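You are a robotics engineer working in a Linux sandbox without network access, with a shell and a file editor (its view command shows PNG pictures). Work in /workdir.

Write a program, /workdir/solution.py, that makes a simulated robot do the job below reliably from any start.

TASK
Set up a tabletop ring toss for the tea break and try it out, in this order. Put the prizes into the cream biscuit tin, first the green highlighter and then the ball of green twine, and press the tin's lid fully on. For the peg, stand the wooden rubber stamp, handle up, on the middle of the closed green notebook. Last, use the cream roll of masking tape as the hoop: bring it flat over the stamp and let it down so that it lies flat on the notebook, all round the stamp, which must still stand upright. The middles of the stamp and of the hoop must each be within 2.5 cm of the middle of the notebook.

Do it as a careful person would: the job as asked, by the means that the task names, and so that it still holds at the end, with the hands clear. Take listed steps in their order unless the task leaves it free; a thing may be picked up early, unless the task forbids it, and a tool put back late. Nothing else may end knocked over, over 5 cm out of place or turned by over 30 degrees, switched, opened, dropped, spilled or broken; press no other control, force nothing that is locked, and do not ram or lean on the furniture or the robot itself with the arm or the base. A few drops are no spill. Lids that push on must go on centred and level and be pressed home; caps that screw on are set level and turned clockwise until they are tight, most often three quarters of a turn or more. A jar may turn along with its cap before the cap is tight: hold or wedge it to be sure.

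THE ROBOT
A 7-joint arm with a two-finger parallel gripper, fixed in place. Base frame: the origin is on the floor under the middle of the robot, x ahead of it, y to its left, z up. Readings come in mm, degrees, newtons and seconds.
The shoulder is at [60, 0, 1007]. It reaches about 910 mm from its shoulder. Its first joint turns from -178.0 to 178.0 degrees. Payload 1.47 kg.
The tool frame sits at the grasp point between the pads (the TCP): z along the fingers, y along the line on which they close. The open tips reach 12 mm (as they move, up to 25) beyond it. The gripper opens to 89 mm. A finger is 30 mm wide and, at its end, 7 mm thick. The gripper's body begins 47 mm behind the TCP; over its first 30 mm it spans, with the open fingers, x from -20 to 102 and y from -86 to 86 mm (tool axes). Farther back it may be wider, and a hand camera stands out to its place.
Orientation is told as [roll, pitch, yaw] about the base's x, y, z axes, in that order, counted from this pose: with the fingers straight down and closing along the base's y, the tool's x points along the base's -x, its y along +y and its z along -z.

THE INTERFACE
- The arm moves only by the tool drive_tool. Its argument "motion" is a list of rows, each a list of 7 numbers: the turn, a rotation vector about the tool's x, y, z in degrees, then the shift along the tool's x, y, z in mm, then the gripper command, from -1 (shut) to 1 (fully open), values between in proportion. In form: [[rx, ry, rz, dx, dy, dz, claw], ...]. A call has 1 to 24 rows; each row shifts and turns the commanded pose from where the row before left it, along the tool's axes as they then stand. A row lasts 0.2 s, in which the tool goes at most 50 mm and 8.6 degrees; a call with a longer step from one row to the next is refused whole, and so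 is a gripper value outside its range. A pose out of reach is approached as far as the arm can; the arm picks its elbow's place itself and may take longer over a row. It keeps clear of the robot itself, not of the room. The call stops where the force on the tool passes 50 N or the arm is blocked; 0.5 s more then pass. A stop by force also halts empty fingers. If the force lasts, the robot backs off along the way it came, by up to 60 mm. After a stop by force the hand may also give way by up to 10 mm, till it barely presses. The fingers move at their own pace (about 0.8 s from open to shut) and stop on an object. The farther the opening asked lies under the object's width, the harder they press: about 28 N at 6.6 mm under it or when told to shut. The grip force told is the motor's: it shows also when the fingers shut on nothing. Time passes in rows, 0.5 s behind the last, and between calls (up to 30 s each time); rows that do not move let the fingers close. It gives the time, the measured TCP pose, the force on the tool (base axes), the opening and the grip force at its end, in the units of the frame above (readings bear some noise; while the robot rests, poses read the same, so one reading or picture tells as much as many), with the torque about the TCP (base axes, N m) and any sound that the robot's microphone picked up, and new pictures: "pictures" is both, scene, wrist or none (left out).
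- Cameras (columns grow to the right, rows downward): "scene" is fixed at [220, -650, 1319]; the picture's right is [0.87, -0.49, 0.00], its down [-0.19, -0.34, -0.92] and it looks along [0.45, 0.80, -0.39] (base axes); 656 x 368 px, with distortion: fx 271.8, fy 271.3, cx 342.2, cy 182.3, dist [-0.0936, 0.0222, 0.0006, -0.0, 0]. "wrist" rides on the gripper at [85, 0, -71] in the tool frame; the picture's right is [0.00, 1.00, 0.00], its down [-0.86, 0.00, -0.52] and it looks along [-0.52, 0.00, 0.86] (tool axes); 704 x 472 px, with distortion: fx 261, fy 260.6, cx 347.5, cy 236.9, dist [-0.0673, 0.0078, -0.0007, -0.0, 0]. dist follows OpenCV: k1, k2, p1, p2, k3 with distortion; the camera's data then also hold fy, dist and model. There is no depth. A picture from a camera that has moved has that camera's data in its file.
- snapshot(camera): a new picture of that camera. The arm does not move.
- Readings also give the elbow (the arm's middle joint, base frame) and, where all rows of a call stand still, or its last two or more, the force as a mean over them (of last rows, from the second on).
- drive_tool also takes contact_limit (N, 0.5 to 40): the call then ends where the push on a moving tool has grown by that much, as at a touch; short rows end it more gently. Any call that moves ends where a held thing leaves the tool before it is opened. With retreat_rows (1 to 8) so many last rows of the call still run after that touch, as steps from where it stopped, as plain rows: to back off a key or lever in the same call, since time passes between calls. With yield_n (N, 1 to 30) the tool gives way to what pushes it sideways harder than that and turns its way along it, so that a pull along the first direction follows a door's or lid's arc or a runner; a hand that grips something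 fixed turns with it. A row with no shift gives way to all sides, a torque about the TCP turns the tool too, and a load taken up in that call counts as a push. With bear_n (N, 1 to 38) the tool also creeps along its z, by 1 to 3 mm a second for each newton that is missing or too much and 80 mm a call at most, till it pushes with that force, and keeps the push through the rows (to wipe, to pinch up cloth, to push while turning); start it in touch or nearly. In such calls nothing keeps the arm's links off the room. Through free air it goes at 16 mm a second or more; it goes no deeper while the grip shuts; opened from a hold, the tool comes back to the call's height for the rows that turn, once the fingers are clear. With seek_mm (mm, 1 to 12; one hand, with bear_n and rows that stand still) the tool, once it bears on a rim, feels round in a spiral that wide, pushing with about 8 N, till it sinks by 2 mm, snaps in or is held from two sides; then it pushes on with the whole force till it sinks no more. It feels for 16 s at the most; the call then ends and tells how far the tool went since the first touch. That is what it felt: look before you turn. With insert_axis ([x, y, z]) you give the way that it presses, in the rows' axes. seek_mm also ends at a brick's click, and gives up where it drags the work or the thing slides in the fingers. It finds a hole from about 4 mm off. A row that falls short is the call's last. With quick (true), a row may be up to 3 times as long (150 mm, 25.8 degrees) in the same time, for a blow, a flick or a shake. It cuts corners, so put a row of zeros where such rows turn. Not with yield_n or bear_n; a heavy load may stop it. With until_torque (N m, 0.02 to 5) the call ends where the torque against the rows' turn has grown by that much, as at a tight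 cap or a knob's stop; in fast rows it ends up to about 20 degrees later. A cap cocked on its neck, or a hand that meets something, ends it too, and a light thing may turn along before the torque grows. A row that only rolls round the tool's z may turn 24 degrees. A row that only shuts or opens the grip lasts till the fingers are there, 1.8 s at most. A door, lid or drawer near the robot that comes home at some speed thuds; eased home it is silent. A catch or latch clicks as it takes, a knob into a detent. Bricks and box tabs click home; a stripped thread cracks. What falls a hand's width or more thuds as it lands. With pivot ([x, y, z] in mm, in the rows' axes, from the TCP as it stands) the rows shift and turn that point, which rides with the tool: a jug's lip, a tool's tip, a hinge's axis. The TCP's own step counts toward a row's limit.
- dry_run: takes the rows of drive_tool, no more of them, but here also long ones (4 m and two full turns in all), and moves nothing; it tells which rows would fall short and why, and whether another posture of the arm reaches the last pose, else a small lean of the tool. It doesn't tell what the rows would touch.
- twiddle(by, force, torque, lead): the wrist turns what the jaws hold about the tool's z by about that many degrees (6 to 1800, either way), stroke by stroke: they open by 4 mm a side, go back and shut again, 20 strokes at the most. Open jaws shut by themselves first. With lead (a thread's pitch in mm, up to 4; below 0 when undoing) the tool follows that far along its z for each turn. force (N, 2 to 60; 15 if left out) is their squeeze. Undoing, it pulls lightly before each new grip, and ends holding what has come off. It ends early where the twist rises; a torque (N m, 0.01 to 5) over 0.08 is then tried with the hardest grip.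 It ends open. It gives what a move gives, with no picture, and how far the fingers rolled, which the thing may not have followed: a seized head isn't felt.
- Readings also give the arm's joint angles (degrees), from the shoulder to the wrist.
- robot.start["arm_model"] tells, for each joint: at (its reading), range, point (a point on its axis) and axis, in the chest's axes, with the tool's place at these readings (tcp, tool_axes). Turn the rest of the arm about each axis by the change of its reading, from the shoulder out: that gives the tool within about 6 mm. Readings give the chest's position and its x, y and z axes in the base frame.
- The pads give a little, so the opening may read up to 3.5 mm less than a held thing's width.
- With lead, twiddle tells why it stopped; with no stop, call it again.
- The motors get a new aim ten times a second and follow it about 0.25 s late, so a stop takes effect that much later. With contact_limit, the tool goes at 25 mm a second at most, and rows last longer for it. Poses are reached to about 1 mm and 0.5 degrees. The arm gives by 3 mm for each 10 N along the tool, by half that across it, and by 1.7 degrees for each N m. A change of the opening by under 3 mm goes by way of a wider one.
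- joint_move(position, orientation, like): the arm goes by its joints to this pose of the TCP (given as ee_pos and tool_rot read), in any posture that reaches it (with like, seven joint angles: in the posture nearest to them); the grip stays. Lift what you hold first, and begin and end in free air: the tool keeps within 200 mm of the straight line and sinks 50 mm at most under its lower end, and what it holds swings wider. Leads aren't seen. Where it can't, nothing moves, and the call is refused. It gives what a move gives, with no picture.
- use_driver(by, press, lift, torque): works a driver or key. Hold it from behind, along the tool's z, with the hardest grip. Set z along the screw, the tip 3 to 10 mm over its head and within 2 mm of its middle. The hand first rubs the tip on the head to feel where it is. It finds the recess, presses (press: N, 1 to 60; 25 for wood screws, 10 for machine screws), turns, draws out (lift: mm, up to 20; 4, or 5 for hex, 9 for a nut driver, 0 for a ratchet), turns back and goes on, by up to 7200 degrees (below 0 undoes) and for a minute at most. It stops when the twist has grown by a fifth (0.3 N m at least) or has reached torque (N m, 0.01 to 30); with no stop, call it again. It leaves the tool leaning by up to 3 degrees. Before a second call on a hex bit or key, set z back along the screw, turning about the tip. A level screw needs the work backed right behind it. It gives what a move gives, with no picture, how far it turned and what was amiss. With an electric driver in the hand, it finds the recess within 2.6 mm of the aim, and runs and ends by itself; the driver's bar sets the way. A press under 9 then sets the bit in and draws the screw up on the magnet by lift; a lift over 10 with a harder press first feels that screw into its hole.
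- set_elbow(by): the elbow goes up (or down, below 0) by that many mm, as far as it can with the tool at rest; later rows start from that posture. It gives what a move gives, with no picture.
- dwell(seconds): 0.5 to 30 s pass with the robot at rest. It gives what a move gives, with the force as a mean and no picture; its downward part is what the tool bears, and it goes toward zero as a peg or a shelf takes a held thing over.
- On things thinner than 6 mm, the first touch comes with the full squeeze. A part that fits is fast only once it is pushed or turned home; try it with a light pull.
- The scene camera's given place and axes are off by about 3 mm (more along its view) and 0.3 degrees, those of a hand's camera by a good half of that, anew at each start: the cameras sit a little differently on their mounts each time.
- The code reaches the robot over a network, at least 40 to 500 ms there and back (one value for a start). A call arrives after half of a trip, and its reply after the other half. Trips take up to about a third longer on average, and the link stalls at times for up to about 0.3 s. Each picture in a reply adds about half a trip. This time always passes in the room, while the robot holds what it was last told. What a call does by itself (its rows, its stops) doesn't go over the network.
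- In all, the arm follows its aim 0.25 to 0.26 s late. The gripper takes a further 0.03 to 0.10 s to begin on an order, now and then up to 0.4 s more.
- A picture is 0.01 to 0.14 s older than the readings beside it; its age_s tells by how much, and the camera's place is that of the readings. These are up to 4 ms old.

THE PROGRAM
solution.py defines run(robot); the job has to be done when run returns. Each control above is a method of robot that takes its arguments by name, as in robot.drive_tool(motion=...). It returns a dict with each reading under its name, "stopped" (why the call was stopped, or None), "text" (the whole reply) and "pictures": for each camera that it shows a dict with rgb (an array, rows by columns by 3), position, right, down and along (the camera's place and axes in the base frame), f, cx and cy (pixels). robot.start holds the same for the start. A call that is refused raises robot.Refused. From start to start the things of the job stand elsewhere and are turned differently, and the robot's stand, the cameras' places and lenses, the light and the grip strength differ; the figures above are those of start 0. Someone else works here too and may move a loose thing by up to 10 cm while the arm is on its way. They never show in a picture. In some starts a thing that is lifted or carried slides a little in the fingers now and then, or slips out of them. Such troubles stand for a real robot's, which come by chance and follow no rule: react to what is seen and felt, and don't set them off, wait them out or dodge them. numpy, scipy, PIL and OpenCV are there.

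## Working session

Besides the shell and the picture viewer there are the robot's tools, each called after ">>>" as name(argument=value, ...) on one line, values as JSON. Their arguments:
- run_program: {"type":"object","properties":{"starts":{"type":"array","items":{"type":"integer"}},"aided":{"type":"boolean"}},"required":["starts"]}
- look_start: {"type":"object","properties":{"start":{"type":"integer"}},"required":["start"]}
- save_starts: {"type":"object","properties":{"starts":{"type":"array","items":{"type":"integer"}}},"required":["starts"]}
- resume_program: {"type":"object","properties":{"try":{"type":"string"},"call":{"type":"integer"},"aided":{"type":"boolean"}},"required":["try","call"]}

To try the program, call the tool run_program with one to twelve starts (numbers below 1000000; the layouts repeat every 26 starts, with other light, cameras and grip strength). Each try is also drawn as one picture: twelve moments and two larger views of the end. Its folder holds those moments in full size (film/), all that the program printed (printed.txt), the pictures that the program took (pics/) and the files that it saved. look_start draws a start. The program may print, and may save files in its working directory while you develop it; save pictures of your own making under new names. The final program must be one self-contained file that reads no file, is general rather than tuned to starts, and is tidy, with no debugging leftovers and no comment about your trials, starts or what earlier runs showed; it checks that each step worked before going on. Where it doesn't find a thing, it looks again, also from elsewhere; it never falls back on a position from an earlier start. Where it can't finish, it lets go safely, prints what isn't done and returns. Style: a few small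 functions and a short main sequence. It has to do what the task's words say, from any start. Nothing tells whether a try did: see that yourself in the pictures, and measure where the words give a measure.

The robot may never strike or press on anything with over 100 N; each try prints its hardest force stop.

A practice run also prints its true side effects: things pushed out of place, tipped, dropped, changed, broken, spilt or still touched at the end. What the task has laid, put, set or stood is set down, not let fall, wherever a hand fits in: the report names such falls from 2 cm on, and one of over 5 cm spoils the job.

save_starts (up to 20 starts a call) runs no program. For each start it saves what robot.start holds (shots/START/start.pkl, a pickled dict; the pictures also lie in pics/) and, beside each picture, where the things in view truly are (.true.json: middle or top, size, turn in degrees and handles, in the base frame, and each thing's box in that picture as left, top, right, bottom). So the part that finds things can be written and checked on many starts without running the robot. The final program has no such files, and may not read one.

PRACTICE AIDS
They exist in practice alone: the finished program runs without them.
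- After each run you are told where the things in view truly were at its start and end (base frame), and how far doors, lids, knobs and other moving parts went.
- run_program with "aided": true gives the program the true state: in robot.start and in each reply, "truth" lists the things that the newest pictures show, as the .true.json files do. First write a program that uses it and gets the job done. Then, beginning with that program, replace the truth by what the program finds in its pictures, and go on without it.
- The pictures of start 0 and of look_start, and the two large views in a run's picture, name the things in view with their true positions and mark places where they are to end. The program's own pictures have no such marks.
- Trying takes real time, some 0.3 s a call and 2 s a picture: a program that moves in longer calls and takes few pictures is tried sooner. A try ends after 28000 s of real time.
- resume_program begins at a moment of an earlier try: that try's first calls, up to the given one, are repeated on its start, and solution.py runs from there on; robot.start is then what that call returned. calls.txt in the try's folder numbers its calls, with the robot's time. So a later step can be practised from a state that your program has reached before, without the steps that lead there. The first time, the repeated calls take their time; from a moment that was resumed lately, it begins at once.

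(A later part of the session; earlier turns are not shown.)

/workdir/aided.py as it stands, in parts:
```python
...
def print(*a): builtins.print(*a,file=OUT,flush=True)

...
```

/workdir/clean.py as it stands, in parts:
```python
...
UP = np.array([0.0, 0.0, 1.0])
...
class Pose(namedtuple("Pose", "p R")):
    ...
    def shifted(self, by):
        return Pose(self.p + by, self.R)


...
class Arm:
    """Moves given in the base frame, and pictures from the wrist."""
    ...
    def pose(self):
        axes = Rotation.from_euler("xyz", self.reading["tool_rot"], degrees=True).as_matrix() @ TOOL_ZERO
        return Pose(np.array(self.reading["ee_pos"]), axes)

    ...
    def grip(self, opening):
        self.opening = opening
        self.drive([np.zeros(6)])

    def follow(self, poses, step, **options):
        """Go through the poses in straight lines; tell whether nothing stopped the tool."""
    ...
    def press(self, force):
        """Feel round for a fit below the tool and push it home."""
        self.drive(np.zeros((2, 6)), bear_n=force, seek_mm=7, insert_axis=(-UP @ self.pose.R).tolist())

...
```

```bash
cd /workdir && grep -h -B2 "close_tin>press" runs/01[45]_*/out.txt runs/02[567]_*/out.txt | grep -E "touch_down lid|close_tin>press" | sed -E 's/ q\[.*e[0-9]+ STOP//; s/; the commanded pose.*//; s/close_tin>press n2//; s/ cpu.*//; s/stopped in row 2: //; s/the tool went since the first touch://' | paste - - | cut -c1-230 | head -70
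```

```text
    touch_down lid 4.2	  t115.8  p[461.1, 539.0, 871.2] F[-0.7, -0.8, 1.2] w21.0 f27.8 [' [0.1, 0.0, -0.8]', 'heard: snap', 'it sank and bears again, or is held from two sides
    touch_down lid 1.6	  t159.7  p[410.8, 493.4, 868.4] F[-0.9, -1.1, 1.1] w21.3 f27.8 [' [-0.4, -0.3, -1.1]', 'heard: snap', 'it sank and bears again, or is held from two sides
    touch_down lid 2.6	  t118.9  p[452.0, 487.0, 869.6] F[-0.8, -1.6, 1.5] w20.3 f27.2 [' [-0.4, 0.7, -1.0]', 'heard: snap', 'it sank and bears again, or is held from two sides
    touch_down lid 10.2	  t120.5  p[576.0, 245.9, 868.8] F[-0.9, -0.5, 2.6] w21.3 f28.0 [' [0.1, 0.3, -1.1]', 'heard: snap', 'it sank and bears again, or is held from two sides
    touch_down lid 1.2	  t145.8  p[414.2, 460.1, 868.6] F[0.0, -0.9, 1.0] w21.1 f21.1 [' [-0.3, 0.1, -1.5]', 'heard: snap', 'it sank and bears again, or is held from two sides
    touch_down lid 1.3	  t152.6  p[426.9, 553.1, 867.9] F[-0.7, -0.6, 1.5] w21.2 f25.8 [' [0.1, -0.6, -1.2]', 'heard: snap', 'it sank and bears again, or is held from two sides
    touch_down lid 1.4	  t136.6  p[420.3, 502.0, 867.2] F[-1.0, -0.3, -1.5] w21.1 f27.9 [' [0.4, 1.1, -1.8]', 'it sank and bears again, or is held from two sides
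  t139.1  p[421.4, 503.2, 867.3] F[-0.7, -0.1, 0.7] w21.1 f28.0 [' [0.8, 0.9, -0.1]', 'it sank and bears again, or is held from two sides	    touch_down lid 9.9
  t160.4  p[477.6, 486.5, 868.4] F[-0.6, -1.1, 0.2] w21.2 f19.6 [' [0.6, 0.9, -1.3]', 'heard: snap', 'it sank and bears again, or is held from two sides	    touch_down lid 1.2
  t120.2  p[419.0, 473.6, 870.3] F[0.0, -0.7, 1.5] w21.1 f28.3 [' [0.1, 0.4, -1.0]', 'heard: snap', 'it sank and bears again, or is held from two sides	    touch_down lid 1.1
  t137.2  p[596.1, 288.9, 868.2] F[-0.3, 0.1, -1.5] w21.5 f28.0 [' [0.4, -0.2, -1.8]', 'it sank and bears again, or is held from two sides	  t139.1  p[597.6, 289.4, 868.2] F[-0.2, 0.1, 0.7] w21.5 f28.1 [' [1.1, 0.4, -0.2]', 'it sa
    touch_down lid 1.6	  t138.3  p[422.1, 457.3, 868.2] F[-0.5, -1.2, 1.0] w21.2 f27.7 [' [-0.2, -0.4, -1.4]', 'heard: snap', 'it sank and bears again, or is held from two sides
    touch_down lid 1.2	  t121.1  p[722.3, 57.6, 868.0] F[0.2, 0.2, -0.1] w20.7 f28.0 [' [0.7, 0.0, -1.0]', 'heard: snap', 'it sank and bears again, or is held from two sides
    touch_down lid 3.2	  t153.9  p[451.7, 518.8, 869.9] F[0.7, -1.7, 0.5] w20.8 f27.6 [' [-0.2, -0.2, -1.2]', 'heard: snap', 'it sank and bears again, or is held from two sides
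    touch_down lid 1.2	  t302.3  p[460.4, 513.1, 868.1] F[0.0, -0.9, 0.7] w21.1 f28.4 [' [-0.1, -0.5, -1.0]', 'heard: snap', 'it sank and bears again, or is held from two sides
    touch_down lid 12.1	  t160.0  p[463.1, 520.6, 869.5] F[0.4, -0.8, 1.7] w20.8 f27.9 [' [0.2, 0.2, -1.4]', 'heard: snap', 'it sank and bears again, or is held from two sides
    touch_down lid 4.9	  t142.3  p[616.4, 360.6, 868.9] F[-0.5, -0.1, 0.8] w21.2 f22.6 [' [0.9, 0.6, -1.0]', 'heard: snap', 'it sank and bears again, or is held from two sides
    touch_down lid 1.2	  t134.3  p[460.8, 510.0, 867.9] F[-0.2, 0.0, -1.1] w21.1 f27.7 [' [0.2, 0.4, -1.8]', 'it sank and bears again, or is held from two sides
  t136.7  p[461.5, 511.7, 867.8] F[-0.1, -0.6, 0.4] w21.1 f27.7 [' [0.7, 1.1, -0.4]', 'it sank and bears again, or is held from two sides	    touch_down lid 1.4
  t119.9  p[397.2, 521.2, 868.3] F[-0.3, -0.8, -1.2] w21.4 f27.4 [' [0.3, -0.1, -2.0]', 'it sank and bears again, or is held from two sides	  t122.1  p[397.8, 522.2, 867.6] F[-0.4, -0.5, 2.4] w21.4 f28.0 [' [0.7, 0.8, -0.9]', 'it 
    touch_down lid 2.9	  t150.5  p[428.4, 520.7, 870.6] F[0.0, -1.1, 1.0] w21.2 f27.7 [' [-0.1, 1.0, -1.2]', 'heard: snap', 'it sank and bears again, or is held from two sides
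    touch_down lid 1.2	  t134.3  p[389.8, 594.1, 869.7] F[-1.7, -0.5, 1.6] w20.9 f27.6 [' [0.2, -0.4, -1.4]', 'heard: snap', 'it sank and bears again, or is held from two sides
    touch_down lid 15.6	  t196.4  p[417.9, 478.2, 869.5] F[0.2, -0.3, 1.6] w21.2 f27.5 [' [-0.1, -0.3, -4.3]', 'heard: snap', 'it sank and bears again, or is held from two sides
    touch_down lid 1.1	  t143.7  p[412.1, 462.3, 867.2] F[0.0, 0.0, -1.2] w21.0 f28.0 [' [0.2, 0.4, -1.8]', 'it sank and bears again, or is held from two sides
  t146.7  p[413.0, 463.8, 867.3] F[-0.5, -0.4, 2.8] w21.0 f27.7 [' [0.6, 1.1, 0.0]', 'it sank and bears again, or is held from two sides	    touch_down lid 12.2
  t128.5  p[594.6, 297.2, 868.2] F[-0.2, -0.2, 1.6] w21.4 f22.2 [' [-0.5, 0.1, -1.2]', 'heard: snap', 'it sank and bears again, or is held from two sides	    touch_down lid -0.0
  t191.4  p[421.4, 560.8, 868.4] F[0.8, -0.5, 1.0] w21.1 f28.1 [' [0.1, 0.4, -1.1]', 'heard: snap', 'it sank and bears again, or is held from two sides	    touch_down lid 1.3
  t124.2  p[418.1, 509.7, 868.2] F[-0.2, -2.3, 0.2] w21.0 f19.6 [' [-0.4, 0.3, -1.6]', 'heard: snap', 'it sank and bears again, or is held from two sides	    touch_down lid 1.3
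  t133.2  p[422.6, 463.3, 869.1] F[-1.7, -0.9, 1.3] w21.3 f27.9 [' [-0.4, 0.4, -1.3]', 'heard: snap', 'it sank and bears again, or is held from two sides	    touch_down lid 13.5
  t187.1  p[391.2, 522.7, 869.1] F[-1.6, -1.0, 1.6] w20.9 f28.0 [' [-0.6, -0.4, -0.9]', 'heard: snap', 'it sank and bears again, or is held from two sides	    touch_down lid 2.1
  t153.9  p[411.6, 582.2, 870.2] F[-1.1, -0.5, 0.6] w20.6 f27.7 [' [-0.3, 0.4, -1.2]', 'heard: snap', 'it sank and bears again, or is held from two sides	    touch_down lid 1.2
  t149.0  p[407.0, 501.1, 870.1] F[0.0, -1.1, 0.4] w21.2 f27.9 [' [0.1, 0.8, -1.3]', 'heard: snap', 'it sank and bears again, or is held from two sides	    touch_down lid 2.6
  t181.7  p[719.0, 67.8, 869.5] F[-0.1, 0.0, 0.5] w20.9 f28.3 [' [-0.2, 0.4, -1.3]', 'heard: snap', 'it sank and bears again, or is held from two sides	    touch_down lid 16.1
  t220.9  p[461.2, 489.1, 870.7] F[-0.9, 0.1, 0.3] w20.5 f27.8 [' [0.1, 0.2, -1.2]', 'heard: snap', 'it sank and bears again, or is held from two sides	    touch_down lid 1.1
  t193.6  p[449.9, 524.7, 869.1] F[-1.0, -0.4, 0.4] w20.9 f21.0 [' [0.0, 0.4, -1.4]', 'heard: snap', 'it sank and bears again, or is held from two sides	    touch_down lid 0.4
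  t174.7  p[460.5, 527.3, 869.6] F[-0.1, -0.2, 0.0] w20.3 f27.8 [' [0.3, 0.7, -1.0]', 'heard: snap', 'it sank and bears again, or is held from two sides	    touch_down lid 12.7
  t132.0  p[424.9, 561.6, 868.8] F[0.3, 0.2, 1.1] w21.1 f27.9 [' [-0.6, -0.6, -1.2]', 'heard: snap', 'it sank and bears again, or is held from two sides	    touch_down lid 1.2
  t129.0  p[695.3, 162.1, 868.3] F[-0.4, -0.7, -0.9] w20.6 f27.9 [' [-0.3, -0.2, -1.1]', 'heard: snap', 'it sank and bears again, or is held from two sides	    touch_down lid 12.9
  t246.2  p[470.7, 518.3, 869.2] F[-0.5, 0.6, 1.0] w20.8 f28.2 [' [0.2, -0.1, -1.0]', 'heard: snap', 'it sank and bears again, or is held from two sides	    touch_down lid 13.6
  t142.3  p[619.3, 353.1, 868.6] F[-0.4, 0.4, 1.2] w21.0 f27.9 [' [1.8, -0.9, -9.5]', 'heard: snap', 'it sank and bears again, or is held from two sides	    touch_down lid 12.7
  t147.9  p[457.4, 518.0, 868.9] F[-0.4, -1.2, 0.5] w21.4 f27.8 [' [-0.4, 0.0, -1.1]', 'heard: snap', 'it sank and bears again, or is held from two sides	    touch_down lid 1.0
  t148.8  p[573.8, 244.3, 867.6] F[-0.1, -0.7, -0.7] w20.5 f28.0 [' [0.7, 0.2, -1.8]', 'it sank and bears again, or is held from two sides	  t150.9  p[575.8, 245.1, 867.4] F[-1.1, 0.3, 0.2] w20.5 f28.2 [' [1.3, 0.5, -0.2]', 'it sa
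    touch_down lid 0.9	  t148.9  p[405.9, 522.9, 868.6] F[-1.0, -0.5, 0.5] w20.8 f27.6 [' [0.3, 0.3, -1.2]', 'heard: snap', 'it sank and bears again, or is held from two sides
    touch_down lid 11.5	  t148.3  p[565.5, 310.6, 868.5] F[0.2, -0.3, 0.3] w21.2 f28.2 [' [0.3, 0.0, -1.1]', 'heard: snap', 'it sank and bears again, or is held from two sides
    touch_down lid 1.2	  t176.2  p[421.9, 485.5, 869.3] F[-0.5, -0.3, 0.4] w21.3 f27.8 [' [0.3, 0.2, -1.1]', 'heard: snap', 'it sank and bears again, or is held from two sides
    touch_down lid 0.6	  t173.0  p[432.2, 504.7, 867.9] F[-0.2, -0.2, -0.4] w20.7 f27.5 [' [0.6, 0.3, -1.6]', 'it sank and bears again, or is held from two sides
  t175.2  p[432.7, 506.5, 867.9] F[0.0, 0.0, -1.2] w20.7 f27.6 [' [0.4, 1.3, -0.3]', 'it sank and bears again, or is held from two sides	    touch_down lid 11.9
  t226.6  p[434.2, 505.9, 868.5] F[-0.5, -1.2, 0.8] w21.0 f27.7 [' [-0.4, -0.5, -1.1]', 'heard: snap', 'it sank and bears again, or is held from two sides	    touch_down lid 1.5
  t144.9  p[448.2, 446.5, 867.3] F[0.5, -0.2, -0.8] w21.2 f27.6 [' [0.6, 0.3, -1.7]', 'it sank and bears again, or is held from two sides	  t147.3  p[448.7, 448.0, 867.1] F[0.5, -1.3, 0.4] w21.2 f28.0 [' [0.6, 1.0, -0.2]', 'it san
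```

```bash
cd /workdir && for r in 014_start6 015_start30 015_start45 015_start47 025_start55 024_start11 018_start16; do echo == $r; grep -E "close_tin>press|let_go.*snap|snap" runs/$r/out.txt | sed -E 's/ q\[.*e[0-9]+//; s/; the commanded pose.*//' | cut -c1-200; done; head -5 runs/027_start77/calls.txt; awk '$0 ~ /14[0-9]\.[0-9]|15[0-5]\.[0-9]/' runs/027_start77/calls.txt | cut -c1-160; ls runs/027_start77
```

```text
== 014_start6
  t136.6 close_tin>press n2 p[420.3, 502.0, 867.2] F[-1.0, -0.3, -1.5] w21.1 f27.9 STOP ['the tool went since the first touch: [0.4, 1.1, -1.8]', 'stopped in row 2: it sank and bears again, or is held
  t139.1 close_tin>press n2 p[421.4, 503.2, 867.3] F[-0.7, -0.1, 0.7] w21.1 f28.0 STOP ['the tool went since the first touch: [0.8, 0.9, -0.1]', 'stopped in row 2: it sank and bears again, or is held 
  t140.4 close_tin>let_go>grip n1 p[421.5, 503.2, 867.1] F[-0.7, 0.8, -0.3] w43.9 f0.1  ['heard: snap']
== 015_start30
  t137.2 close_tin>press n2 p[596.1, 288.9, 868.2] F[-0.3, 0.1, -1.5] w21.5 f28.0 STOP ['the tool went since the first touch: [0.4, -0.2, -1.8]', 'stopped in row 2: it sank and bears again, or is held
  t139.1 close_tin>press n2 p[597.6, 289.4, 868.2] F[-0.2, 0.1, 0.7] w21.5 f28.1 STOP ['the tool went since the first touch: [1.1, 0.4, -0.2]', 'stopped in row 2: it sank and bears again, or is held f
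  t140.4 close_tin>let_go>grip n1 p[597.8, 289.3, 868.2] F[0.3, -0.8, 0.4] w43.7 f0.1  ['heard: snap']
== 015_start45
  t134.3 close_tin>press n2 p[460.8, 510.0, 867.9] F[-0.2, 0.0, -1.1] w21.1 f27.7 STOP ['the tool went since the first touch: [0.2, 0.4, -1.8]', 'stopped in row 2: it sank and bears again, or is held 
  t136.7 close_tin>press n2 p[461.5, 511.7, 867.8] F[-0.1, -0.6, 0.4] w21.1 f27.7 STOP ['the tool went since the first touch: [0.7, 1.1, -0.4]', 'stopped in row 2: it sank and bears again, or is held 
  t137.9 close_tin>let_go>grip n1 p[461.5, 511.9, 867.7] F[-0.4, 0.7, 0.3] w43.9 f0.1  ['heard: snap']
== 015_start47
  t119.9 close_tin>press n2 p[397.2, 521.2, 868.3] F[-0.3, -0.8, -1.2] w21.4 f27.4 STOP ['the tool went since the first touch: [0.3, -0.1, -2.0]', 'stopped in row 2: it sank and bears again, or is hel
  t122.1 close_tin>press n2 p[397.8, 522.2, 867.6] F[-0.4, -0.5, 2.4] w21.4 f28.0 STOP ['the tool went since the first touch: [0.7, 0.8, -0.9]', 'stopped in row 2: it sank and bears again, or is held 
  t123.3 close_tin>let_go>grip n1 p[397.8, 522.2, 867.5] F[0.3, 0.2, -0.1] w44.0 f0.1  ['heard: snap']
== 025_start55
  t143.7 close_tin>press n2 p[412.1, 462.3, 867.2] F[0.0, 0.0, -1.2] w21.0 f28.0 STOP ['the tool went since the first touch: [0.2, 0.4, -1.8]', 'stopped in row 2: it sank and bears again, or is held f
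  t146.7 close_tin>press n2 p[413.0, 463.8, 867.3] F[-0.5, -0.4, 2.8] w21.0 f27.7 STOP ['the tool went since the first touch: [0.6, 1.1, 0.0]', 'stopped in row 2: it sank and bears again, or is held f
  t148.7 close_tin>let_go>grip n1 p[413.5, 464.6, 867.2] F[0.8, -0.1, -0.6] w44.0 f0.0  ['heard: snap']
== 024_start11
  t212.0 close_tin>press>_dropdrive n2 p[752.6, 96.8, 868.5] F[-0.6, 0.3, -0.4] w20.8 f23.8 STOP ['the tool went since the first touch: [-0.1, -0.2, -1.9]', 'stopped in row 2: it sank and bears again,
  t215.1 close_tin>press>_dropdrive n2 p[753.7, 95.9, 868.0] F[-0.7, -0.5, 0.6] w20.8 f23.8 STOP ['the tool went since the first touch: [0.8, -0.8, -0.7]', 'stopped in row 2: it sank and bears again, 
  t216.6 close_tin>let_go>grip>_dropdrive n1 p[754.7, 96.7, 867.3] F[0.0, -0.5, 0.4] w44.1 f0.0  ['heard: snap']
== 018_start16
  t127.3 close_tin>press>_dropdrive n2 p[678.0, 70.3, 869.8] F[0.1, 0.8, 1.3] w21.4 f27.1 STOP ['the tool went since the first touch: [1.2, 0.1, -1.9]', 'stopped in row 2: it sank and bears again, or 
  t129.9 close_tin>press>_dropdrive n2 p[679.6, 70.6, 869.4] F[-0.5, -0.7, 1.8] w21.4 f28.0 STOP ['the tool went since the first touch: [1.5, -0.1, -0.4]', 'stopped in row 2: it sank and bears again, 
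  t131.8 close_tin>let_go>grip>_dropdrive n1 p[679.6, 70.5, 869.4] F[-0.1, 0.1, -0.1] w44.4 f0.1  ['heard: snap']
1 3.2 s joint_move
2 3.3 s snapshot
3 5.8 s drive_tool
4 6.6 s drive_tool
5 6.8 s snapshot
83 142.3 s drive_tool
84 144.9 s drive_tool
85 145.1 s snapshot
86 147.3 s drive_tool
87 147.6 s snapshot
88 149.0 s drive_tool
89 150.1 s drive_tool
90 153.4 s drive_tool
91 153.5 s snapshot
calls.txt
film
film.png
log.pkl
out.txt
pics
printed.txt
solution.py
```

```bash
cd /workdir && grep -n "" runs/027_start73/calls.txt | awk '$2>143 && $2<153' ; grep -n "" runs/027_start72/calls.txt | awk '$2>145 && $2<155'; cat > src/z_pull.py <<'EOF'

def show(arm, what):
    r = arm.robot.snapshot(camera="scene")
    t = {x["name"]: x for x in r["truth"]} if isinstance(r["truth"], list) else r["truth"]
    heard = [l for l in (arm.reading["text"] + "\n" + r["text"]).split("\n") if "heard" in l]
    print(what, arm.reading["ee_pos"], arm.reading["wrist_force"], arm.width, heard, {k: {a: b for a, b in v.items() if a not in ("box", "name", "size", "handles")} for k, v in t.items() if k in ("lid", "biscuit tin")})

def run(robot):
    arm = Arm.__new__(Arm); arm.robot, arm.reading, arm.heard_snap = robot, robot.start, False
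    arm.reading = robot.dwell(seconds=0.5)
    arm.opening = 0 if arm.width < 30 else 44
    show(arm, "begin")
    exec(MODE)
EOF
(cat clean.py; cat <<'EOF'
MODE = """
arm.grip(0); show(arm, "gripped")
for k in range(3):
    arm.follow([arm.pose.shifted(UP * 4)], 1.5); arm.reading = robot.dwell(seconds=0.5); show(arm, "up")
"""
EOF
cat src/z_pull.py) > solution.py
```

```text
73:73 145.9 s drive_tool
74:74 148.9 s drive_tool
75:75 149.2 s snapshot
76:76 150.7 s drive_tool
77:77 151.8 s drive_tool
86:86 146.3 s drive_tool
87:87 148.8 s drive_tool
88:88 148.8 s snapshot
89:89 150.9 s drive_tool
90:90 150.9 s snapshot
91:91 152.4 s drive_tool
92:92 153.3 s drive_tool
```

>>> resume_program(try="027_start77", call=88, aided=true)

```text
start 77: the program ran to its end; ended at 160 s after 13 calls; force stops 0; side effects: tin/cap is still touched; picture: runs/028_start77/film.png
truly, at the start (base frame, mm): highlighter middle [251.0, 451.0, 758.0], turned -11.0 degrees; biscuit tin middle [396.0, 523.0, 792.0], turned -45.0 degrees; ball of twine middle [339.0, 350.0, 785.0], turned -2.0 degrees; rubber stamp middle [599.0, 497.0, 789.0], turned -45.0 degrees; notebook middle [456.0, 189.0, 756.0], turned -45.0 degrees; masking tape middle [676.0, 75.0, 762.0], turned 134.0 degrees; lid middle [134.0, 573.0, 767.0], turned -45.0 degrees
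truly, at the end (base frame, mm): rubber stamp middle [599.0, 497.0, 789.0], turned -45.0 degrees; masking tape middle [676.0, 75.0, 762.0], turned 134.0 degrees; lid middle [449.0, 456.0, 848.0], turned -31.0 degrees; desk fan speed dial middle [675.0, 548.0, 797.0], turned to 0.0 degrees (shut 0.0, open 120.0); desk fan vanes middle [695.0, 568.0, 1015.0], turned to -0.0 degrees (shut 0.0, open 180.0); desk fan middle [724.0, 598.0, 949.0], turned -45.0 degrees; top green box blank left dust flap middle [350.0, 739.0, 758.0], turned to 0.0 degrees (shut 90.0, open 0.0); top green box blank left back hook flap middle [421.0, 792.0, 758.0], turned to -0.0 degrees (shut 90.0, open 0.0); green box blank left back hook flap middle [414.0, 795.0, 754.0], turned to -0.0 degrees (shut 90.0, open 0.0); order card middle [707.0, 212.0, 750.0], turned -43.0 degrees; top green box blank tuck flap middle [237.0, 750.0, 758.0], turned to -0.1 degrees (shut 90.0, open 0.0); green box blank tuck flap middle [230.0, 753.0, 754.0], turned to 0.0 degrees (shut 90.0, open 0.0); green box blank tuck flap middle [229.0, 761.0, 756.0], turned to -0.0 degrees (shut 90.0, open 0.0); top green box blank lid middle [285.0, 801.0, 758.0], turned to 0.0 degrees (shut 90.0, open 0.0); green box blank tuck flap middle [216.0, 776.0, 752.0], turned to 0.0 degrees (shut 90.0, open 0.0); round sticker middle [843.0, 282.0, 751.0], turned -45.0 degrees
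truly, parts that move: top green box blank left dust flap turns from 90 (shut) to 0 (open) degrees: 0 at the start, 0 to 0 on the way, 0 at the end; top green box blank tuck flap turns from 90 (shut) to 0 (open) degrees: -0.1 at the start, -0.1 to -0.1 on the way, -0.1 at the end; green box blank tuck flap turns from 90 (shut) to 0 (open) degrees: -0.1 at the start, -0.1 to -0.1 on the way, -0.1 at the end; desk fan speed dial turns from 0 (shut) to 120 (open) degrees: 0 at the start, 0 to 0 on the way, 0 at the end; green box blank tuck flap turns from 90 (shut) to 0 (open) degrees: 0 at the start, 0 to 0 on the way, 0 at the end; green box blank tuck flap turns from 90 (shut) to 0 (open) degrees: 0 at the start, 0 to 0 on the way, 0 at the end; green box blank tuck flap turns from 90 (shut) to 0 (open) degrees: -0 at the start, -0 to -0 on the way, -0 at the end; top green box blank left back hook flap turns from 90 (shut) to 0 (open) degrees: -0 at the start, -0 to -0 on the way, -0 at the end
begin [449.9, 448.9, 867.3] [0.5, 0.1, -0.7] 44.0 [] {'biscuit tin': {'centre': [449.0, 454.0, 792.0], 'yaw': -45.0, 'tilt': 0, 'foot_top_z': [750.0, 835.0]}, 'lid': {'centre': [449.0, 455.0, 837.0], 'yaw': -31.0, 'tilt': 0, 'foot_top_z': [820.0, 854.0]}}
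gripped [450.1, 448.9, 867.5] [0.5, 0.3, 0.1] 21.2 [] {'biscuit tin': {'centre': [449.0, 454.0, 792.0], 'yaw': -45.0, 'tilt': 0, 'foot_top_z': [750.0, 835.0]}, 'lid': {'centre': [449.0, 455.0, 837.0], 'yaw': -31.0, 'tilt': 0, 'foot_top_z': [820.0, 854.0]}}
up [449.2, 449.8, 869.2] [-0.4, -0.5, -0.7] 21.2 [] {'biscuit tin': {'centre': [449.0, 456.0, 792.0], 'yaw': -45.0, 'tilt': 0, 'foot_top_z': [750.0, 835.0]}, 'lid': {'centre': [448.0, 456.0, 839.0], 'yaw': -31.0, 'tilt': 0, 'foot_top_z': [822.0, 856.0]}}
up [449.8, 449.4, 874.2] [0.3, 1.1, -1.5] 21.2 [] {'biscuit tin': {'centre': [449.0, 456.0, 792.0], 'yaw': -45.0, 'tilt': 0, 'foot_top_z': [750.0, 835.0]}, 'lid': {'centre': [449.0, 455.0, 844.0], 'yaw': -31.0, 'tilt': 0, 'foot_top_z': [827.0, 861.0]}}
up [449.9, 449.4, 878.5] [0.4, -0.6, -1.2] 21.2 [] {'biscuit tin': {'centre': [449.0, 455.0, 792.0], 'yaw': -45.0, 'tilt': 0, 'foot_top_z': [750.0, 835.0]}, 'lid': {'centre': [449.0, 456.0, 848.0], 'yaw': -31.0, 'tilt': 0, 'foot_top_z': [831.0, 865.0]}}
```

>>> resume_program(try="027_start73", call=76, aided=true)

```text
start 73: the program ran to its end; ended at 161 s after 13 calls; force stops 0; side effects: tin/cap is still touched; picture: runs/029_start73/film.png
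truly, at the start (base frame, mm): highlighter middle [167.0, 408.0, 758.0], turned -31.0 degrees; biscuit tin middle [402.0, 528.0, 792.0], turned 133.0 degrees; ball of twine middle [273.0, 332.0, 785.0], turned -32.0 degrees; rubber stamp middle [611.0, 496.0, 789.0], turned -45.0 degrees; notebook middle [491.0, 299.0, 756.0], turned 114.0 degrees; masking tape middle [771.0, 11.0, 762.0], turned -156.0 degrees; lid middle [169.0, 608.0, 767.0], turned -45.0 degrees
truly, at the end (base frame, mm): biscuit tin middle [403.0, 528.0, 792.0], turned 133.0 degrees; rubber stamp middle [611.0, 496.0, 789.0], turned -45.0 degrees; notebook middle [491.0, 299.0, 756.0], turned 114.0 degrees; masking tape middle [771.0, 11.0, 762.0], turned -156.0 degrees; lid middle [403.0, 528.0, 848.0], turned 55.0 degrees; top green box blank left dust flap middle [385.0, 774.0, 758.0], turned to 0.0 degrees (shut 90.0, open 0.0); green box blank left dust flap middle [385.0, 774.0, 757.0], turned to 0.0 degrees (shut 90.0, open 0.0); top green box blank tuck flap middle [272.0, 786.0, 758.0], turned to -0.1 degrees (shut 90.0, open 0.0); desk fan speed dial middle [710.0, 583.0, 797.0], turned to 0.0 degrees (shut 0.0, open 120.0); top green box blank left back hook flap middle [457.0, 827.0, 758.0], turned to -0.0 degrees (shut 90.0, open 0.0); green box blank left back hook flap middle [457.0, 827.0, 757.0], turned to -0.0 degrees (shut 90.0, open 0.0); green box blank left back hook flap middle [450.0, 830.0, 754.0], turned to -0.0 degrees (shut 90.0, open 0.0); green box blank left back hook flap middle [449.0, 831.0, 753.0], turned to -0.0 degrees (shut 90.0, open 0.0); green box blank left back hook flap middle [449.0, 831.0, 754.0], turned to -0.0 degrees (shut 90.0, open 0.0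); green box blank left back hook flap middle [450.0, 833.0, 756.0], turned to -0.0 degrees (shut 90.0, open 0.0); green box blank left back hook flap middle [450.0, 833.0, 755.0], turned to -0.0 degrees (shut 90.0, open 0.0)
truly, parts that move: top green box blank left dust flap turns from 90 (shut) to 0 (open) degrees: 0 at the start, 0 to 0 on the way, 0 at the end; top green box blank tuck flap turns from 90 (shut) to 0 (open) degrees: -0.1 at the start, -0.1 to -0.1 on the way, -0.1 at the end; green box blank tuck flap turns from 90 (shut) to 0 (open) degrees: -0.1 at the start, -0.1 to -0.1 on the way, -0.1 at the end; green box blank tuck flap turns from 90 (shut) to 0 (open) degrees: 0 at the start, 0 to 0 on the way, 0 at the end; green box blank tuck flap turns from 90 (shut) to 0 (open) degrees: 0 at the start, 0 to 0 on the way, 0 at the end; green box blank tuck flap turns from 90 (shut) to 0 (open) degrees: -0 at the start, -0 to -0 on the way, -0 at the end; desk fan speed dial turns from 0 (shut) to 120 (open) degrees: 0 at the start, 0 to 0 on the way, 0 at the end; green box blank tuck flap turns from 90 (shut) to 0 (open) degrees: 0 at the start, 0 to 0 on the way, 0 at the end
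begin [406.0, 523.7, 868.6] [0.7, -0.7, -0.3] 43.8 [] {'biscuit tin': {'centre': [402.0, 528.0, 792.0], 'yaw': 133.0, 'tilt': 0, 'foot_top_z': [750.0, 835.0]}, 'lid': {'centre': [402.0, 528.0, 838.0], 'yaw': 55.0, 'tilt': 0, 'foot_top_z': [821.0, 855.0]}}
gripped [405.9, 523.7, 868.8] [-1.3, -0.4, 0.1] 21.1 [] {'biscuit tin': {'centre': [403.0, 528.0, 792.0], 'yaw': 133.0, 'tilt': 0, 'foot_top_z': [750.0, 835.0]}, 'lid': {'centre': [403.0, 528.0, 838.0], 'yaw': 55.0, 'tilt': 0, 'foot_top_z': [821.0, 855.0]}}
up [405.6, 523.6, 871.4] [-0.1, 0.5, -0.4] 21.1 [] {'biscuit tin': {'centre': [403.0, 528.0, 792.0], 'yaw': 133.0, 'tilt': 0, 'foot_top_z': [750.0, 835.0]}, 'lid': {'centre': [403.0, 528.0, 841.0], 'yaw': 55.0, 'tilt': 0, 'foot_top_z': [824.0, 857.0]}}
up [406.3, 523.5, 875.3] [0.3, 0.6, -0.7] 21.1 [] {'biscuit tin': {'centre': [403.0, 528.0, 792.0], 'yaw': 133.0, 'tilt': 0, 'foot_top_z': [750.0, 835.0]}, 'lid': {'centre': [404.0, 528.0, 845.0], 'yaw': 55.0, 'tilt': 0, 'foot_top_z': [828.0, 862.0]}}
up [406.0, 523.3, 879.2] [-0.4, -0.7, -1.2] 21.1 [] {'biscuit tin': {'centre': [403.0, 528.0, 792.0], 'yaw': 133.0, 'tilt': 0, 'foot_top_z': [750.0, 835.0]}, 'lid': {'centre': [403.0, 528.0, 848.0], 'yaw': 55.0, 'tilt': 0, 'foot_top_z': [831.0, 865.0]}}
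```

>>> resume_program(try="027_start72", call=91, aided=true)

```text
start 72: the program ran to its end; ended at 163 s after 13 calls; force stops 0; side effects: tin/cap is still touched; picture: runs/030_start72/film.png
truly, at the start (base frame, mm): highlighter middle [339.0, 374.0, 758.0], turned 177.0 degrees; biscuit tin middle [580.0, 246.0, 792.0], turned -4.0 degrees; ball of twine middle [383.0, 270.0, 785.0], turned 109.0 degrees; rubber stamp middle [751.0, -85.0, 789.0], turned -90.0 degrees; notebook middle [420.0, 30.0, 756.0], turned -90.0 degrees; masking tape middle [402.0, -143.0, 762.0], turned -132.0 degrees
truly, at the end (base frame, mm): biscuit tin middle [583.0, 249.0, 792.0], turned -4.0 degrees; rubber stamp middle [751.0, -85.0, 789.0], turned -90.0 degrees; notebook middle [420.0, 30.0, 756.0], turned -90.0 degrees; masking tape middle [402.0, -143.0, 762.0], turned -132.0 degrees; lid middle [584.0, 248.0, 849.0], turned -175.0 degrees; desk fan speed dial middle [815.0, 110.0, 797.0], turned to 0.0 degrees (shut 0.0, open 120.0); top green box blank left dust flap middle [720.0, 475.0, 758.0], turned to 0.0 degrees (shut 90.0, open 0.0); green box blank left dust flap middle [720.0, 475.0, 757.0], turned to 0.0 degrees (shut 90.0, open 0.0); desk fan vanes middle [843.0, 110.0, 1015.0], turned to -0.0 degrees (shut 0.0, open 180.0); desk fan middle [885.0, 110.0, 949.0], turned -90.0 degrees; top green box blank left back hook flap middle [808.0, 461.0, 758.0], turned to -0.0 degrees (shut 90.0, open 0.0); green box blank left back hook flap middle [805.0, 469.0, 754.0], turned to -0.0 degrees (shut 90.0, open 0.0); green box blank left back hook flap middle [807.0, 470.0, 756.0], turned to -0.0 degrees (shut 90.0, open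 0.0); top green box blank tuck flap middle [648.0, 563.0, 758.0], turned to -0.1 degrees (shut 90.0, open 0.0); green box blank tuck flap middle [648.0, 563.0, 757.0], turned to -0.1 degrees (shut 90.0, open 0.0); green box blank tuck flap middle [645.0, 569.0, 754.0], turned to 0.0 degrees (shut 90.0, open 0.0)
truly, parts that move: desk fan vanes turns from 0 (shut) to 180 (open) degrees: -0 at the start, -0 to -0 on the way, -0 at the end; desk fan speed dial turns from 0 (shut) to 120 (open) degrees: 0 at the start, 0 to 0 on the way, 0 at the end; top green box blank left dust flap turns from 90 (shut) to 0 (open) degrees: 0 at the start, 0 to 0 on the way, 0 at the end; top green box blank tuck flap turns from 90 (shut) to 0 (open) degrees: -0.1 at the start, -0.1 to -0.1 on the way, -0.1 at the end; green box blank tuck flap turns from 90 (shut) to 0 (open) degrees: 0 at the start, 0 to 0 on the way, 0 at the end; top green box blank left back hook flap turns from 90 (shut) to 0 (open) degrees: -0 at the start, -0 to -0 on the way, -0 at the end; green box blank tuck flap turns from 90 (shut) to 0 (open) degrees: -0 at the start, -0 to -0 on the way, -0 at the end; green box blank tuck flap turns from 90 (shut) to 0 (open) degrees: 0 at the start, 0 to 0 on the way, 0 at the end
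begin [575.8, 244.7, 866.5] [-0.4, 0.7, -0.5] 43.9 [] {'biscuit tin': {'centre': [584.0, 249.0, 792.0], 'yaw': -4.0, 'tilt': 0, 'foot_top_z': [750.0, 835.0]}, 'lid': {'centre': [584.0, 249.0, 837.0], 'yaw': -176.0, 'tilt': 0, 'foot_top_z': [820.0, 854.0]}}
gripped [575.9, 245.1, 867.4] [0.7, -0.2, 2.1] 20.5 [] {'biscuit tin': {'centre': [584.0, 249.0, 792.0], 'yaw': -4.0, 'tilt': 0, 'foot_top_z': [750.0, 835.0]}, 'lid': {'centre': [584.0, 249.0, 837.0], 'yaw': -175.0, 'tilt': 0, 'foot_top_z': [820.0, 854.0]}}
up [575.4, 244.3, 870.7] [-0.6, -0.3, -1.5] 20.5 [] {'biscuit tin': {'centre': [583.0, 249.0, 792.0], 'yaw': -4.0, 'tilt': 0, 'foot_top_z': [750.0, 835.0]}, 'lid': {'centre': [584.0, 249.0, 840.0], 'yaw': -175.0, 'tilt': 0, 'foot_top_z': [823.0, 857.0]}}
up [575.4, 244.2, 874.6] [-0.4, -0.1, -1.9] 20.5 [] {'biscuit tin': {'centre': [583.0, 249.0, 792.0], 'yaw': -4.0, 'tilt': 0, 'foot_top_z': [750.0, 835.0]}, 'lid': {'centre': [584.0, 248.0, 844.0], 'yaw': -175.0, 'tilt': 0, 'foot_top_z': [827.0, 861.0]}}
up [575.5, 244.3, 879.5] [0.3, 1.0, -1.2] 20.5 [] {'biscuit tin': {'centre': [583.0, 249.0, 792.0], 'yaw': -4.0, 'tilt': 0, 'foot_top_z': [750.0, 835.0]}, 'lid': {'centre': [584.0, 248.0, 849.0], 'yaw': -175.0, 'tilt': 0, 'foot_top_z': [832.0, 866.0]}}
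```

```bash
cd /workdir && (cat clean.py; cat <<'EOF'
MODE = """
arm.follow([arm.pose.shifted(UP * 40)], 20); show(arm, "risen")
arm.reading = robot.dwell(seconds=3); show(arm, "waited")
arm.follow([arm.pose.shifted(UP * -40)], 10); show(arm, "down")
arm.grip(0); show(arm, "gripped")
for limit in (2, 3):
    arm.follow([arm.pose.shifted(UP * 5)], 0.5, contact_limit=limit); show(arm, "up"); print("   ", arm.reading["stopped"])
"""
EOF
cat src/z_pull.py) > solution.py; sed -i 's/{a: b for a, b in v.items() if a not in ("box", "name", "size", "handles")}/v["centre"] + v["foot_top_z"]/' solution.py src/z_pull.py
```

```text
(no output)
```

>>> resume_program(try="027_start77", call=88, aided=true)

```text
start 77: the program ran to its end; ended at 162 s after 14 calls; force stops 0; side effects: tin/cap is still touched; picture: runs/031_start77/film.png
truly, at the start (base frame, mm): highlighter middle [251.0, 451.0, 758.0], turned -11.0 degrees; biscuit tin middle [396.0, 523.0, 792.0], turned -45.0 degrees; ball of twine middle [339.0, 350.0, 785.0], turned -2.0 degrees; rubber stamp middle [599.0, 497.0, 789.0], turned -45.0 degrees; notebook middle [456.0, 189.0, 756.0], turned -45.0 degrees; masking tape middle [676.0, 75.0, 762.0], turned 134.0 degrees; lid middle [134.0, 573.0, 767.0], turned -45.0 degrees
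truly, at the end (base frame, mm): rubber stamp middle [599.0, 497.0, 789.0], turned -45.0 degrees; masking tape middle [676.0, 75.0, 762.0], turned 134.0 degrees; lid middle [449.0, 455.0, 839.0], turned -31.0 degrees; desk fan speed dial middle [675.0, 548.0, 797.0], turned to 0.0 degrees (shut 0.0, open 120.0); desk fan vanes middle [695.0, 568.0, 1015.0], turned to -0.0 degrees (shut 0.0, open 180.0); desk fan middle [724.0, 598.0, 949.0], turned -45.0 degrees; top green box blank left dust flap middle [350.0, 739.0, 758.0], turned to 0.0 degrees (shut 90.0, open 0.0); top green box blank left back hook flap middle [421.0, 792.0, 758.0], turned to -0.0 degrees (shut 90.0, open 0.0); green box blank left back hook flap middle [414.0, 795.0, 754.0], turned to -0.0 degrees (shut 90.0, open 0.0); order card middle [707.0, 212.0, 750.0], turned -43.0 degrees; top green box blank tuck flap middle [237.0, 750.0, 758.0], turned to -0.1 degrees (shut 90.0, open 0.0); green box blank tuck flap middle [230.0, 753.0, 754.0], turned to 0.0 degrees (shut 90.0, open 0.0); green box blank tuck flap middle [229.0, 761.0, 756.0], turned to -0.0 degrees (shut 90.0, open 0.0); top green box blank lid middle [285.0, 801.0, 758.0], turned to 0.0 degrees (shut 90.0, open 0.0); green box blank tuck flap middle [216.0, 776.0, 752.0], turned to 0.0 degrees (shut 90.0, open 0.0); round sticker middle [843.0, 282.0, 751.0], turned -45.0 degrees
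truly, parts that move: desk fan speed dial turns from 0 (shut) to 120 (open) degrees: 0 at the start, 0 to 0 on the way, 0 at the end; desk fan vanes turns from 0 (shut) to 180 (open) degrees: -0 at the start, -0 to -0 on the way, -0 at the end; top green box blank left dust flap turns from 90 (shut) to 0 (open) degrees: 0 at the start, 0 to 0 on the way, 0 at the end; top green box blank left back hook flap turns from 90 (shut) to 0 (open) degrees: -0 at the start, -0 to -0 on the way, -0 at the end; green box blank left back hook flap turns from 90 (shut) to 0 (open) degrees: -0 at the start, -0 to -0 on the way, -0 at the end; top green box blank tuck flap turns from 90 (shut) to 0 (open) degrees: -0.1 at the start, -0.1 to -0.1 on the way, -0.1 at the end; green box blank tuck flap turns from 90 (shut) to 0 (open) degrees: 0 at the start, 0 to 0 on the way, 0 at the end; green box blank tuck flap turns from 90 (shut) to 0 (open) degrees: -0 at the start, -0 to -0 on the way, -0 at the end
begin [449.9, 448.9, 867.3] [0.5, 0.1, -0.7] 44.0 [] {'lid': [449.0, 455.0, 837.0, 820.0, 854.0]}
risen [450.1, 451.5, 907.6] [-0.2, 0.8, -0.1] 44.0 [] {'lid': [449.0, 455.0, 837.0, 820.0, 854.0]}
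waited [450.1, 451.5, 907.1] [-0.9, -0.5, -0.8] 44.0 [] {'lid': [449.0, 455.0, 837.0, 820.0, 854.0]}
down [448.9, 449.9, 866.1] [-0.1, -0.8, 0.4] 44.0 [] {'lid': [449.0, 455.0, 837.0, 820.0, 854.0]}
gripped [450.0, 450.2, 867.3] [-0.2, -2.2, 2.2] 21.2 [] {'lid': [449.0, 455.0, 837.0, 820.0, 854.0]}
up [449.5, 449.9, 867.3] [0.4, 0.4, 0.5] 21.2 [] {'lid': [449.0, 455.0, 837.0, 820.0, 854.0]}
    stopped in row 3: the force on the tool changed by as much as was asked; the commanded pose now lies on the row's line, as far along as the tool got
up [449.5, 450.0, 869.1] [-0.5, -0.5, 2.9] 21.2 ['heard: pop'] {'lid': [449.0, 455.0, 839.0, 822.0, 856.0]}
    stopped in row 3: the force on the tool changed by as much as was asked; the commanded pose now lies on the row's line, as far along as the tool got
```

>>> resume_program(try="027_start73", call=76, aided=true)

```text
start 73: the program ran to its end; ended at 164 s after 14 calls; force stops 0; side effects: tin/cap is still touched; picture: runs/032_start73/film.png
truly, at the start (base frame, mm): highlighter middle [167.0, 408.0, 758.0], turned -31.0 degrees; biscuit tin middle [402.0, 528.0, 792.0], turned 133.0 degrees; ball of twine middle [273.0, 332.0, 785.0], turned -32.0 degrees; rubber stamp middle [611.0, 496.0, 789.0], turned -45.0 degrees; notebook middle [491.0, 299.0, 756.0], turned 114.0 degrees; masking tape middle [771.0, 11.0, 762.0], turned -156.0 degrees; lid middle [169.0, 608.0, 767.0], turned -45.0 degrees
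truly, at the end (base frame, mm): biscuit tin middle [403.0, 529.0, 792.0], turned 133.0 degrees; rubber stamp middle [611.0, 496.0, 789.0], turned -45.0 degrees; notebook middle [491.0, 299.0, 756.0], turned 114.0 degrees; masking tape middle [771.0, 11.0, 762.0], turned -156.0 degrees; lid middle [403.0, 529.0, 838.0], turned 55.0 degrees; top green box blank left dust flap middle [385.0, 774.0, 758.0], turned to 0.0 degrees (shut 90.0, open 0.0); green box blank left dust flap middle [385.0, 774.0, 757.0], turned to 0.0 degrees (shut 90.0, open 0.0); top green box blank tuck flap middle [272.0, 786.0, 758.0], turned to -0.1 degrees (shut 90.0, open 0.0); desk fan speed dial middle [710.0, 583.0, 797.0], turned to 0.0 degrees (shut 0.0, open 120.0); top green box blank left back hook flap middle [457.0, 827.0, 758.0], turned to -0.0 degrees (shut 90.0, open 0.0); green box blank left back hook flap middle [457.0, 827.0, 757.0], turned to -0.0 degrees (shut 90.0, open 0.0); green box blank left back hook flap middle [450.0, 830.0, 754.0], turned to -0.0 degrees (shut 90.0, open 0.0); green box blank left back hook flap middle [449.0, 831.0, 753.0], turned to -0.0 degrees (shut 90.0, open 0.0); green box blank left back hook flap middle [450.0, 833.0, 756.0], turned to -0.0 degrees (shut 90.0, open 0.0); top green box blank lid middle [321.0, 836.0, 758.0], turned to 0.0 degrees (shut 90.0, open 0.0); desk fan vanes middle [730.0, 604.0, 1015.0], turned to -0.0 degrees (shut 0.0, open 180.0)
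truly, parts that move: top green box blank left dust flap turns from 90 (shut) to 0 (open) degrees: 0 at the start, 0 to 0 on the way, 0 at the end; green box blank left dust flap turns from 90 (shut) to 0 (open) degrees: 0 at the start, 0 to 0 on the way, 0 at the end; top green box blank tuck flap turns from 90 (shut) to 0 (open) degrees: -0.1 at the start, -0.1 to -0.1 on the way, -0.1 at the end; desk fan speed dial turns from 0 (shut) to 120 (open) degrees: 0 at the start, 0 to 0 on the way, 0 at the end; top green box blank left back hook flap turns from 90 (shut) to 0 (open) degrees: -0 at the start, -0 to -0 on the way, -0 at the end; green box blank left back hook flap turns from 90 (shut) to 0 (open) degrees: -0 at the start, -0 to -0 on the way, -0 at the end; green box blank left back hook flap turns from 90 (shut) to 0 (open) degrees: -0 at the start, -0 to -0 on the way, -0 at the end; green box blank left back hook flap turns from 90 (shut) to 0 (open) degrees: -0 at the start, -0 to -0 on the way, -0 at the end
begin [406.0, 523.7, 868.6] [0.7, -0.7, -0.3] 43.8 [] {'biscuit tin': [402.0, 528.0, 792.0, 750.0, 835.0], 'lid': [402.0, 528.0, 838.0, 821.0, 855.0]}
risen [405.7, 523.3, 909.4] [-0.3, -0.5, -0.3] 43.8 [] {'biscuit tin': [402.0, 528.0, 792.0, 750.0, 835.0], 'lid': [402.0, 528.0, 838.0, 821.0, 855.0]}
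waited [405.8, 523.4, 909.0] [0.0, 0.3, 1.5] 43.8 [] {'biscuit tin': [402.0, 528.0, 792.0, 750.0, 835.0], 'lid': [402.0, 528.0, 838.0, 821.0, 855.0]}
down [405.7, 522.9, 868.3] [0.9, 0.4, -0.2] 43.8 [] {'biscuit tin': [402.0, 528.0, 792.0, 750.0, 835.0], 'lid': [402.0, 528.0, 838.0, 821.0, 855.0]}
gripped [405.9, 522.9, 868.8] [-1.7, 1.1, -0.2] 21.0 [] {'biscuit tin': [403.0, 528.0, 792.0, 750.0, 835.0], 'lid': [403.0, 528.0, 838.0, 821.0, 855.0]}
up [405.8, 522.8, 868.8] [-0.5, -0.2, 0.0] 21.0 [] {'biscuit tin': [403.0, 528.0, 792.0, 750.0, 835.0], 'lid': [403.0, 528.0, 838.0, 821.0, 855.0]}
    stopped in row 5: the force on the tool changed by as much as was asked; the commanded pose now lies on the row's line, as far along as the tool got
up [406.2, 523.5, 868.9] [1.4, 0.6, -0.8] 21.0 [] {'biscuit tin': [403.0, 529.0, 792.0, 750.0, 835.0], 'lid': [403.0, 529.0, 838.0, 821.0, 855.0]}
    stopped in row 3: the force on the tool changed by as much as was asked; the commanded pose now lies on the row's line, as far along as the tool got
```

```bash
cd /workdir && (cat clean.py; cat <<'EOF'
MODE = """
print("start text:", [l for l in robot.start["text"].split(chr(10)) if "heard" in l])
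for force in (20, 30):
    arm.press(force); show(arm, "pressed"); print("   ", [l for l in arm.reading["text"].split(chr(10)) if "first touch" in l])
arm.reading = robot.dwell(seconds=1); show(arm, "waited")
arm.grip(44); show(arm, "opened")
arm.follow([arm.pose.shifted(UP * 40)], 20); show(arm, "risen")
arm.reading = robot.dwell(seconds=3); show(arm, "waited")
"""
EOF
cat src/z_pull.py) > solution.py; cp solution.py /tmp/press_test.py
```

```text
(no output)
```

>>> resume_program(try="027_start77", call=83, aided=true)

```text
start 77: the program ran to its end; ended at 156 s after 14 calls; force stops 0; side effects: none; picture: runs/033_start77/film.png
truly, at the start (base frame, mm): highlighter middle [251.0, 451.0, 758.0], turned -11.0 degrees; biscuit tin middle [396.0, 523.0, 792.0], turned -45.0 degrees; ball of twine middle [339.0, 350.0, 785.0], turned -2.0 degrees; rubber stamp middle [599.0, 497.0, 789.0], turned -45.0 degrees; notebook middle [456.0, 189.0, 756.0], turned -45.0 degrees; masking tape middle [676.0, 75.0, 762.0], turned 134.0 degrees; lid middle [134.0, 573.0, 767.0], turned -45.0 degrees
truly, at the end (base frame, mm): rubber stamp middle [599.0, 497.0, 789.0], turned -45.0 degrees; notebook middle [456.0, 189.0, 756.0], turned -45.0 degrees; masking tape middle [676.0, 75.0, 762.0], turned 134.0 degrees; lid middle [448.0, 453.0, 838.0], turned -31.0 degrees; desk fan speed dial middle [675.0, 548.0, 797.0], turned to 0.0 degrees (shut 0.0, open 120.0); desk fan vanes middle [695.0, 568.0, 1015.0], turned to -0.0 degrees (shut 0.0, open 180.0); desk fan middle [724.0, 598.0, 949.0], turned -45.0 degrees; top green box blank left dust flap middle [350.0, 739.0, 758.0], turned to 0.0 degrees (shut 90.0, open 0.0); top green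 box blank left back hook flap middle [421.0, 792.0, 758.0], turned to -0.0 degrees (shut 90.0, open 0.0); green box blank left back hook flap middle [414.0, 795.0, 754.0], turned to -0.0 degrees (shut 90.0, open 0.0); order card middle [707.0, 212.0, 750.0], turned -43.0 degrees; top green box blank tuck flap middle [237.0, 750.0, 758.0], turned to -0.1 degrees (shut 90.0, open 0.0); green box blank tuck flap middle [230.0, 753.0, 754.0], turned to 0.0 degrees (shut 90.0, open 0.0); green box blank tuck flap middle [229.0, 761.0, 756.0], turned to -0.0 degrees (shut 90.0, open 0.0); top green box blank lid middle [285.0, 801.0, 758.0], turned to 0.0 degrees (shut 90.0, open 0.0); green box blank tuck flap middle [216.0, 776.0, 752.0], turned to 0.0 degrees (shut 90.0, open 0.0)
truly, parts that move: top green box blank left dust flap turns from 90 (shut) to 0 (open) degrees: 0 at the start, 0 to 0 on the way, 0 at the end; top green box blank tuck flap turns from 90 (shut) to 0 (open) degrees: -0.1 at the start, -0.1 to -0.1 on the way, -0.1 at the end; green box blank tuck flap turns from 90 (shut) to 0 (open) degrees: -0.1 at the start, -0.1 to -0.1 on the way, -0.1 at the end; desk fan speed dial turns from 0 (shut) to 120 (open) degrees: 0 at the start, 0 to 0 on the way, 0 at the end; green box blank tuck flap turns from 90 (shut) to 0 (open) degrees: 0 at the start, 0 to 0 on the way, 0 at the end; green box blank tuck flap turns from 90 (shut) to 0 (open) degrees: 0 at the start, 0 to 0 on the way, 0 at the end; green box blank tuck flap turns from 90 (shut) to 0 (open) degrees: -0 at the start, -0 to -0 on the way, -0 at the end; top green box blank left back hook flap turns from 90 (shut) to 0 (open) degrees: -0 at the start, -0 to -0 on the way, -0 at the end
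begin [447.8, 445.9, 869.4] [0.6, -0.1, -0.7] 21.2 [] {'biscuit tin': [447.0, 452.0, 792.0, 750.0, 835.0], 'lid': [447.0, 452.0, 839.0, 822.0, 856.0]}
start text: []
pressed [448.3, 446.4, 867.2] [0.9, -0.3, -1.6] 21.2 [] {'biscuit tin': [448.0, 452.0, 792.0, 750.0, 835.0], 'lid': [448.0, 453.0, 837.0, 820.0, 854.0]}
    ['the tool went since the first touch: [0.3, 0.2, -1.8]']
pressed [449.2, 447.4, 867.3] [-0.3, 0.0, -1.2] 21.2 [] {'biscuit tin': [448.0, 453.0, 792.0, 750.0, 835.0], 'lid': [448.0, 453.0, 837.0, 820.0, 854.0]}
    ['the tool went since the first touch: [0.6, 0.7, -0.3]']
waited [449.1, 447.5, 867.3] [0.7, 0.0, 0.2] 21.2 [] {'biscuit tin': [448.0, 453.0, 792.0, 750.0, 835.0], 'lid': [448.0, 453.0, 837.0, 820.0, 854.0]}
opened [449.1, 447.5, 867.3] [0.2, -0.8, 0.3] 44.0 ['heard: snap'] {'biscuit tin': [448.0, 453.0, 792.0, 750.0, 835.0], 'lid': [448.0, 453.0, 838.0, 821.0, 855.0]}
risen [449.6, 449.3, 907.7] [0.1, 0.2, 0.0] 44.0 [] {'biscuit tin': [448.0, 453.0, 792.0, 750.0, 835.0], 'lid': [448.0, 453.0, 838.0, 821.0, 855.0]}
waited [449.4, 449.8, 907.4] [0.4, 0.4, -0.6] 44.0 [] {'biscuit tin': [448.0, 453.0, 792.0, 750.0, 835.0], 'lid': [448.0, 453.0, 838.0, 821.0, 855.0]}
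```

```bash
cd /workdir && (cat clean.py; cat <<'EOF'
MODE = """
print("start text:", [l for l in robot.start["text"].split(chr(10)) if "heard" in l])
arm.grip(44); show(arm, "opened without a press")
arm.reading = robot.dwell(seconds=3); show(arm, "waited")
arm.grip(0); show(arm, "gripped")
for limit in (3, 3):
    arm.follow([arm.pose.shifted(UP * 5)], 0.5, contact_limit=limit); show(arm, "up"); print("   ", arm.reading["stopped"])
"""
EOF
cat src/z_pull.py) > /tmp/nopress_test.py
```

```text
(no output)
```

```bash
cd /workdir && cp /tmp/nopress_test.py solution.py
```

```text
(no output)
```

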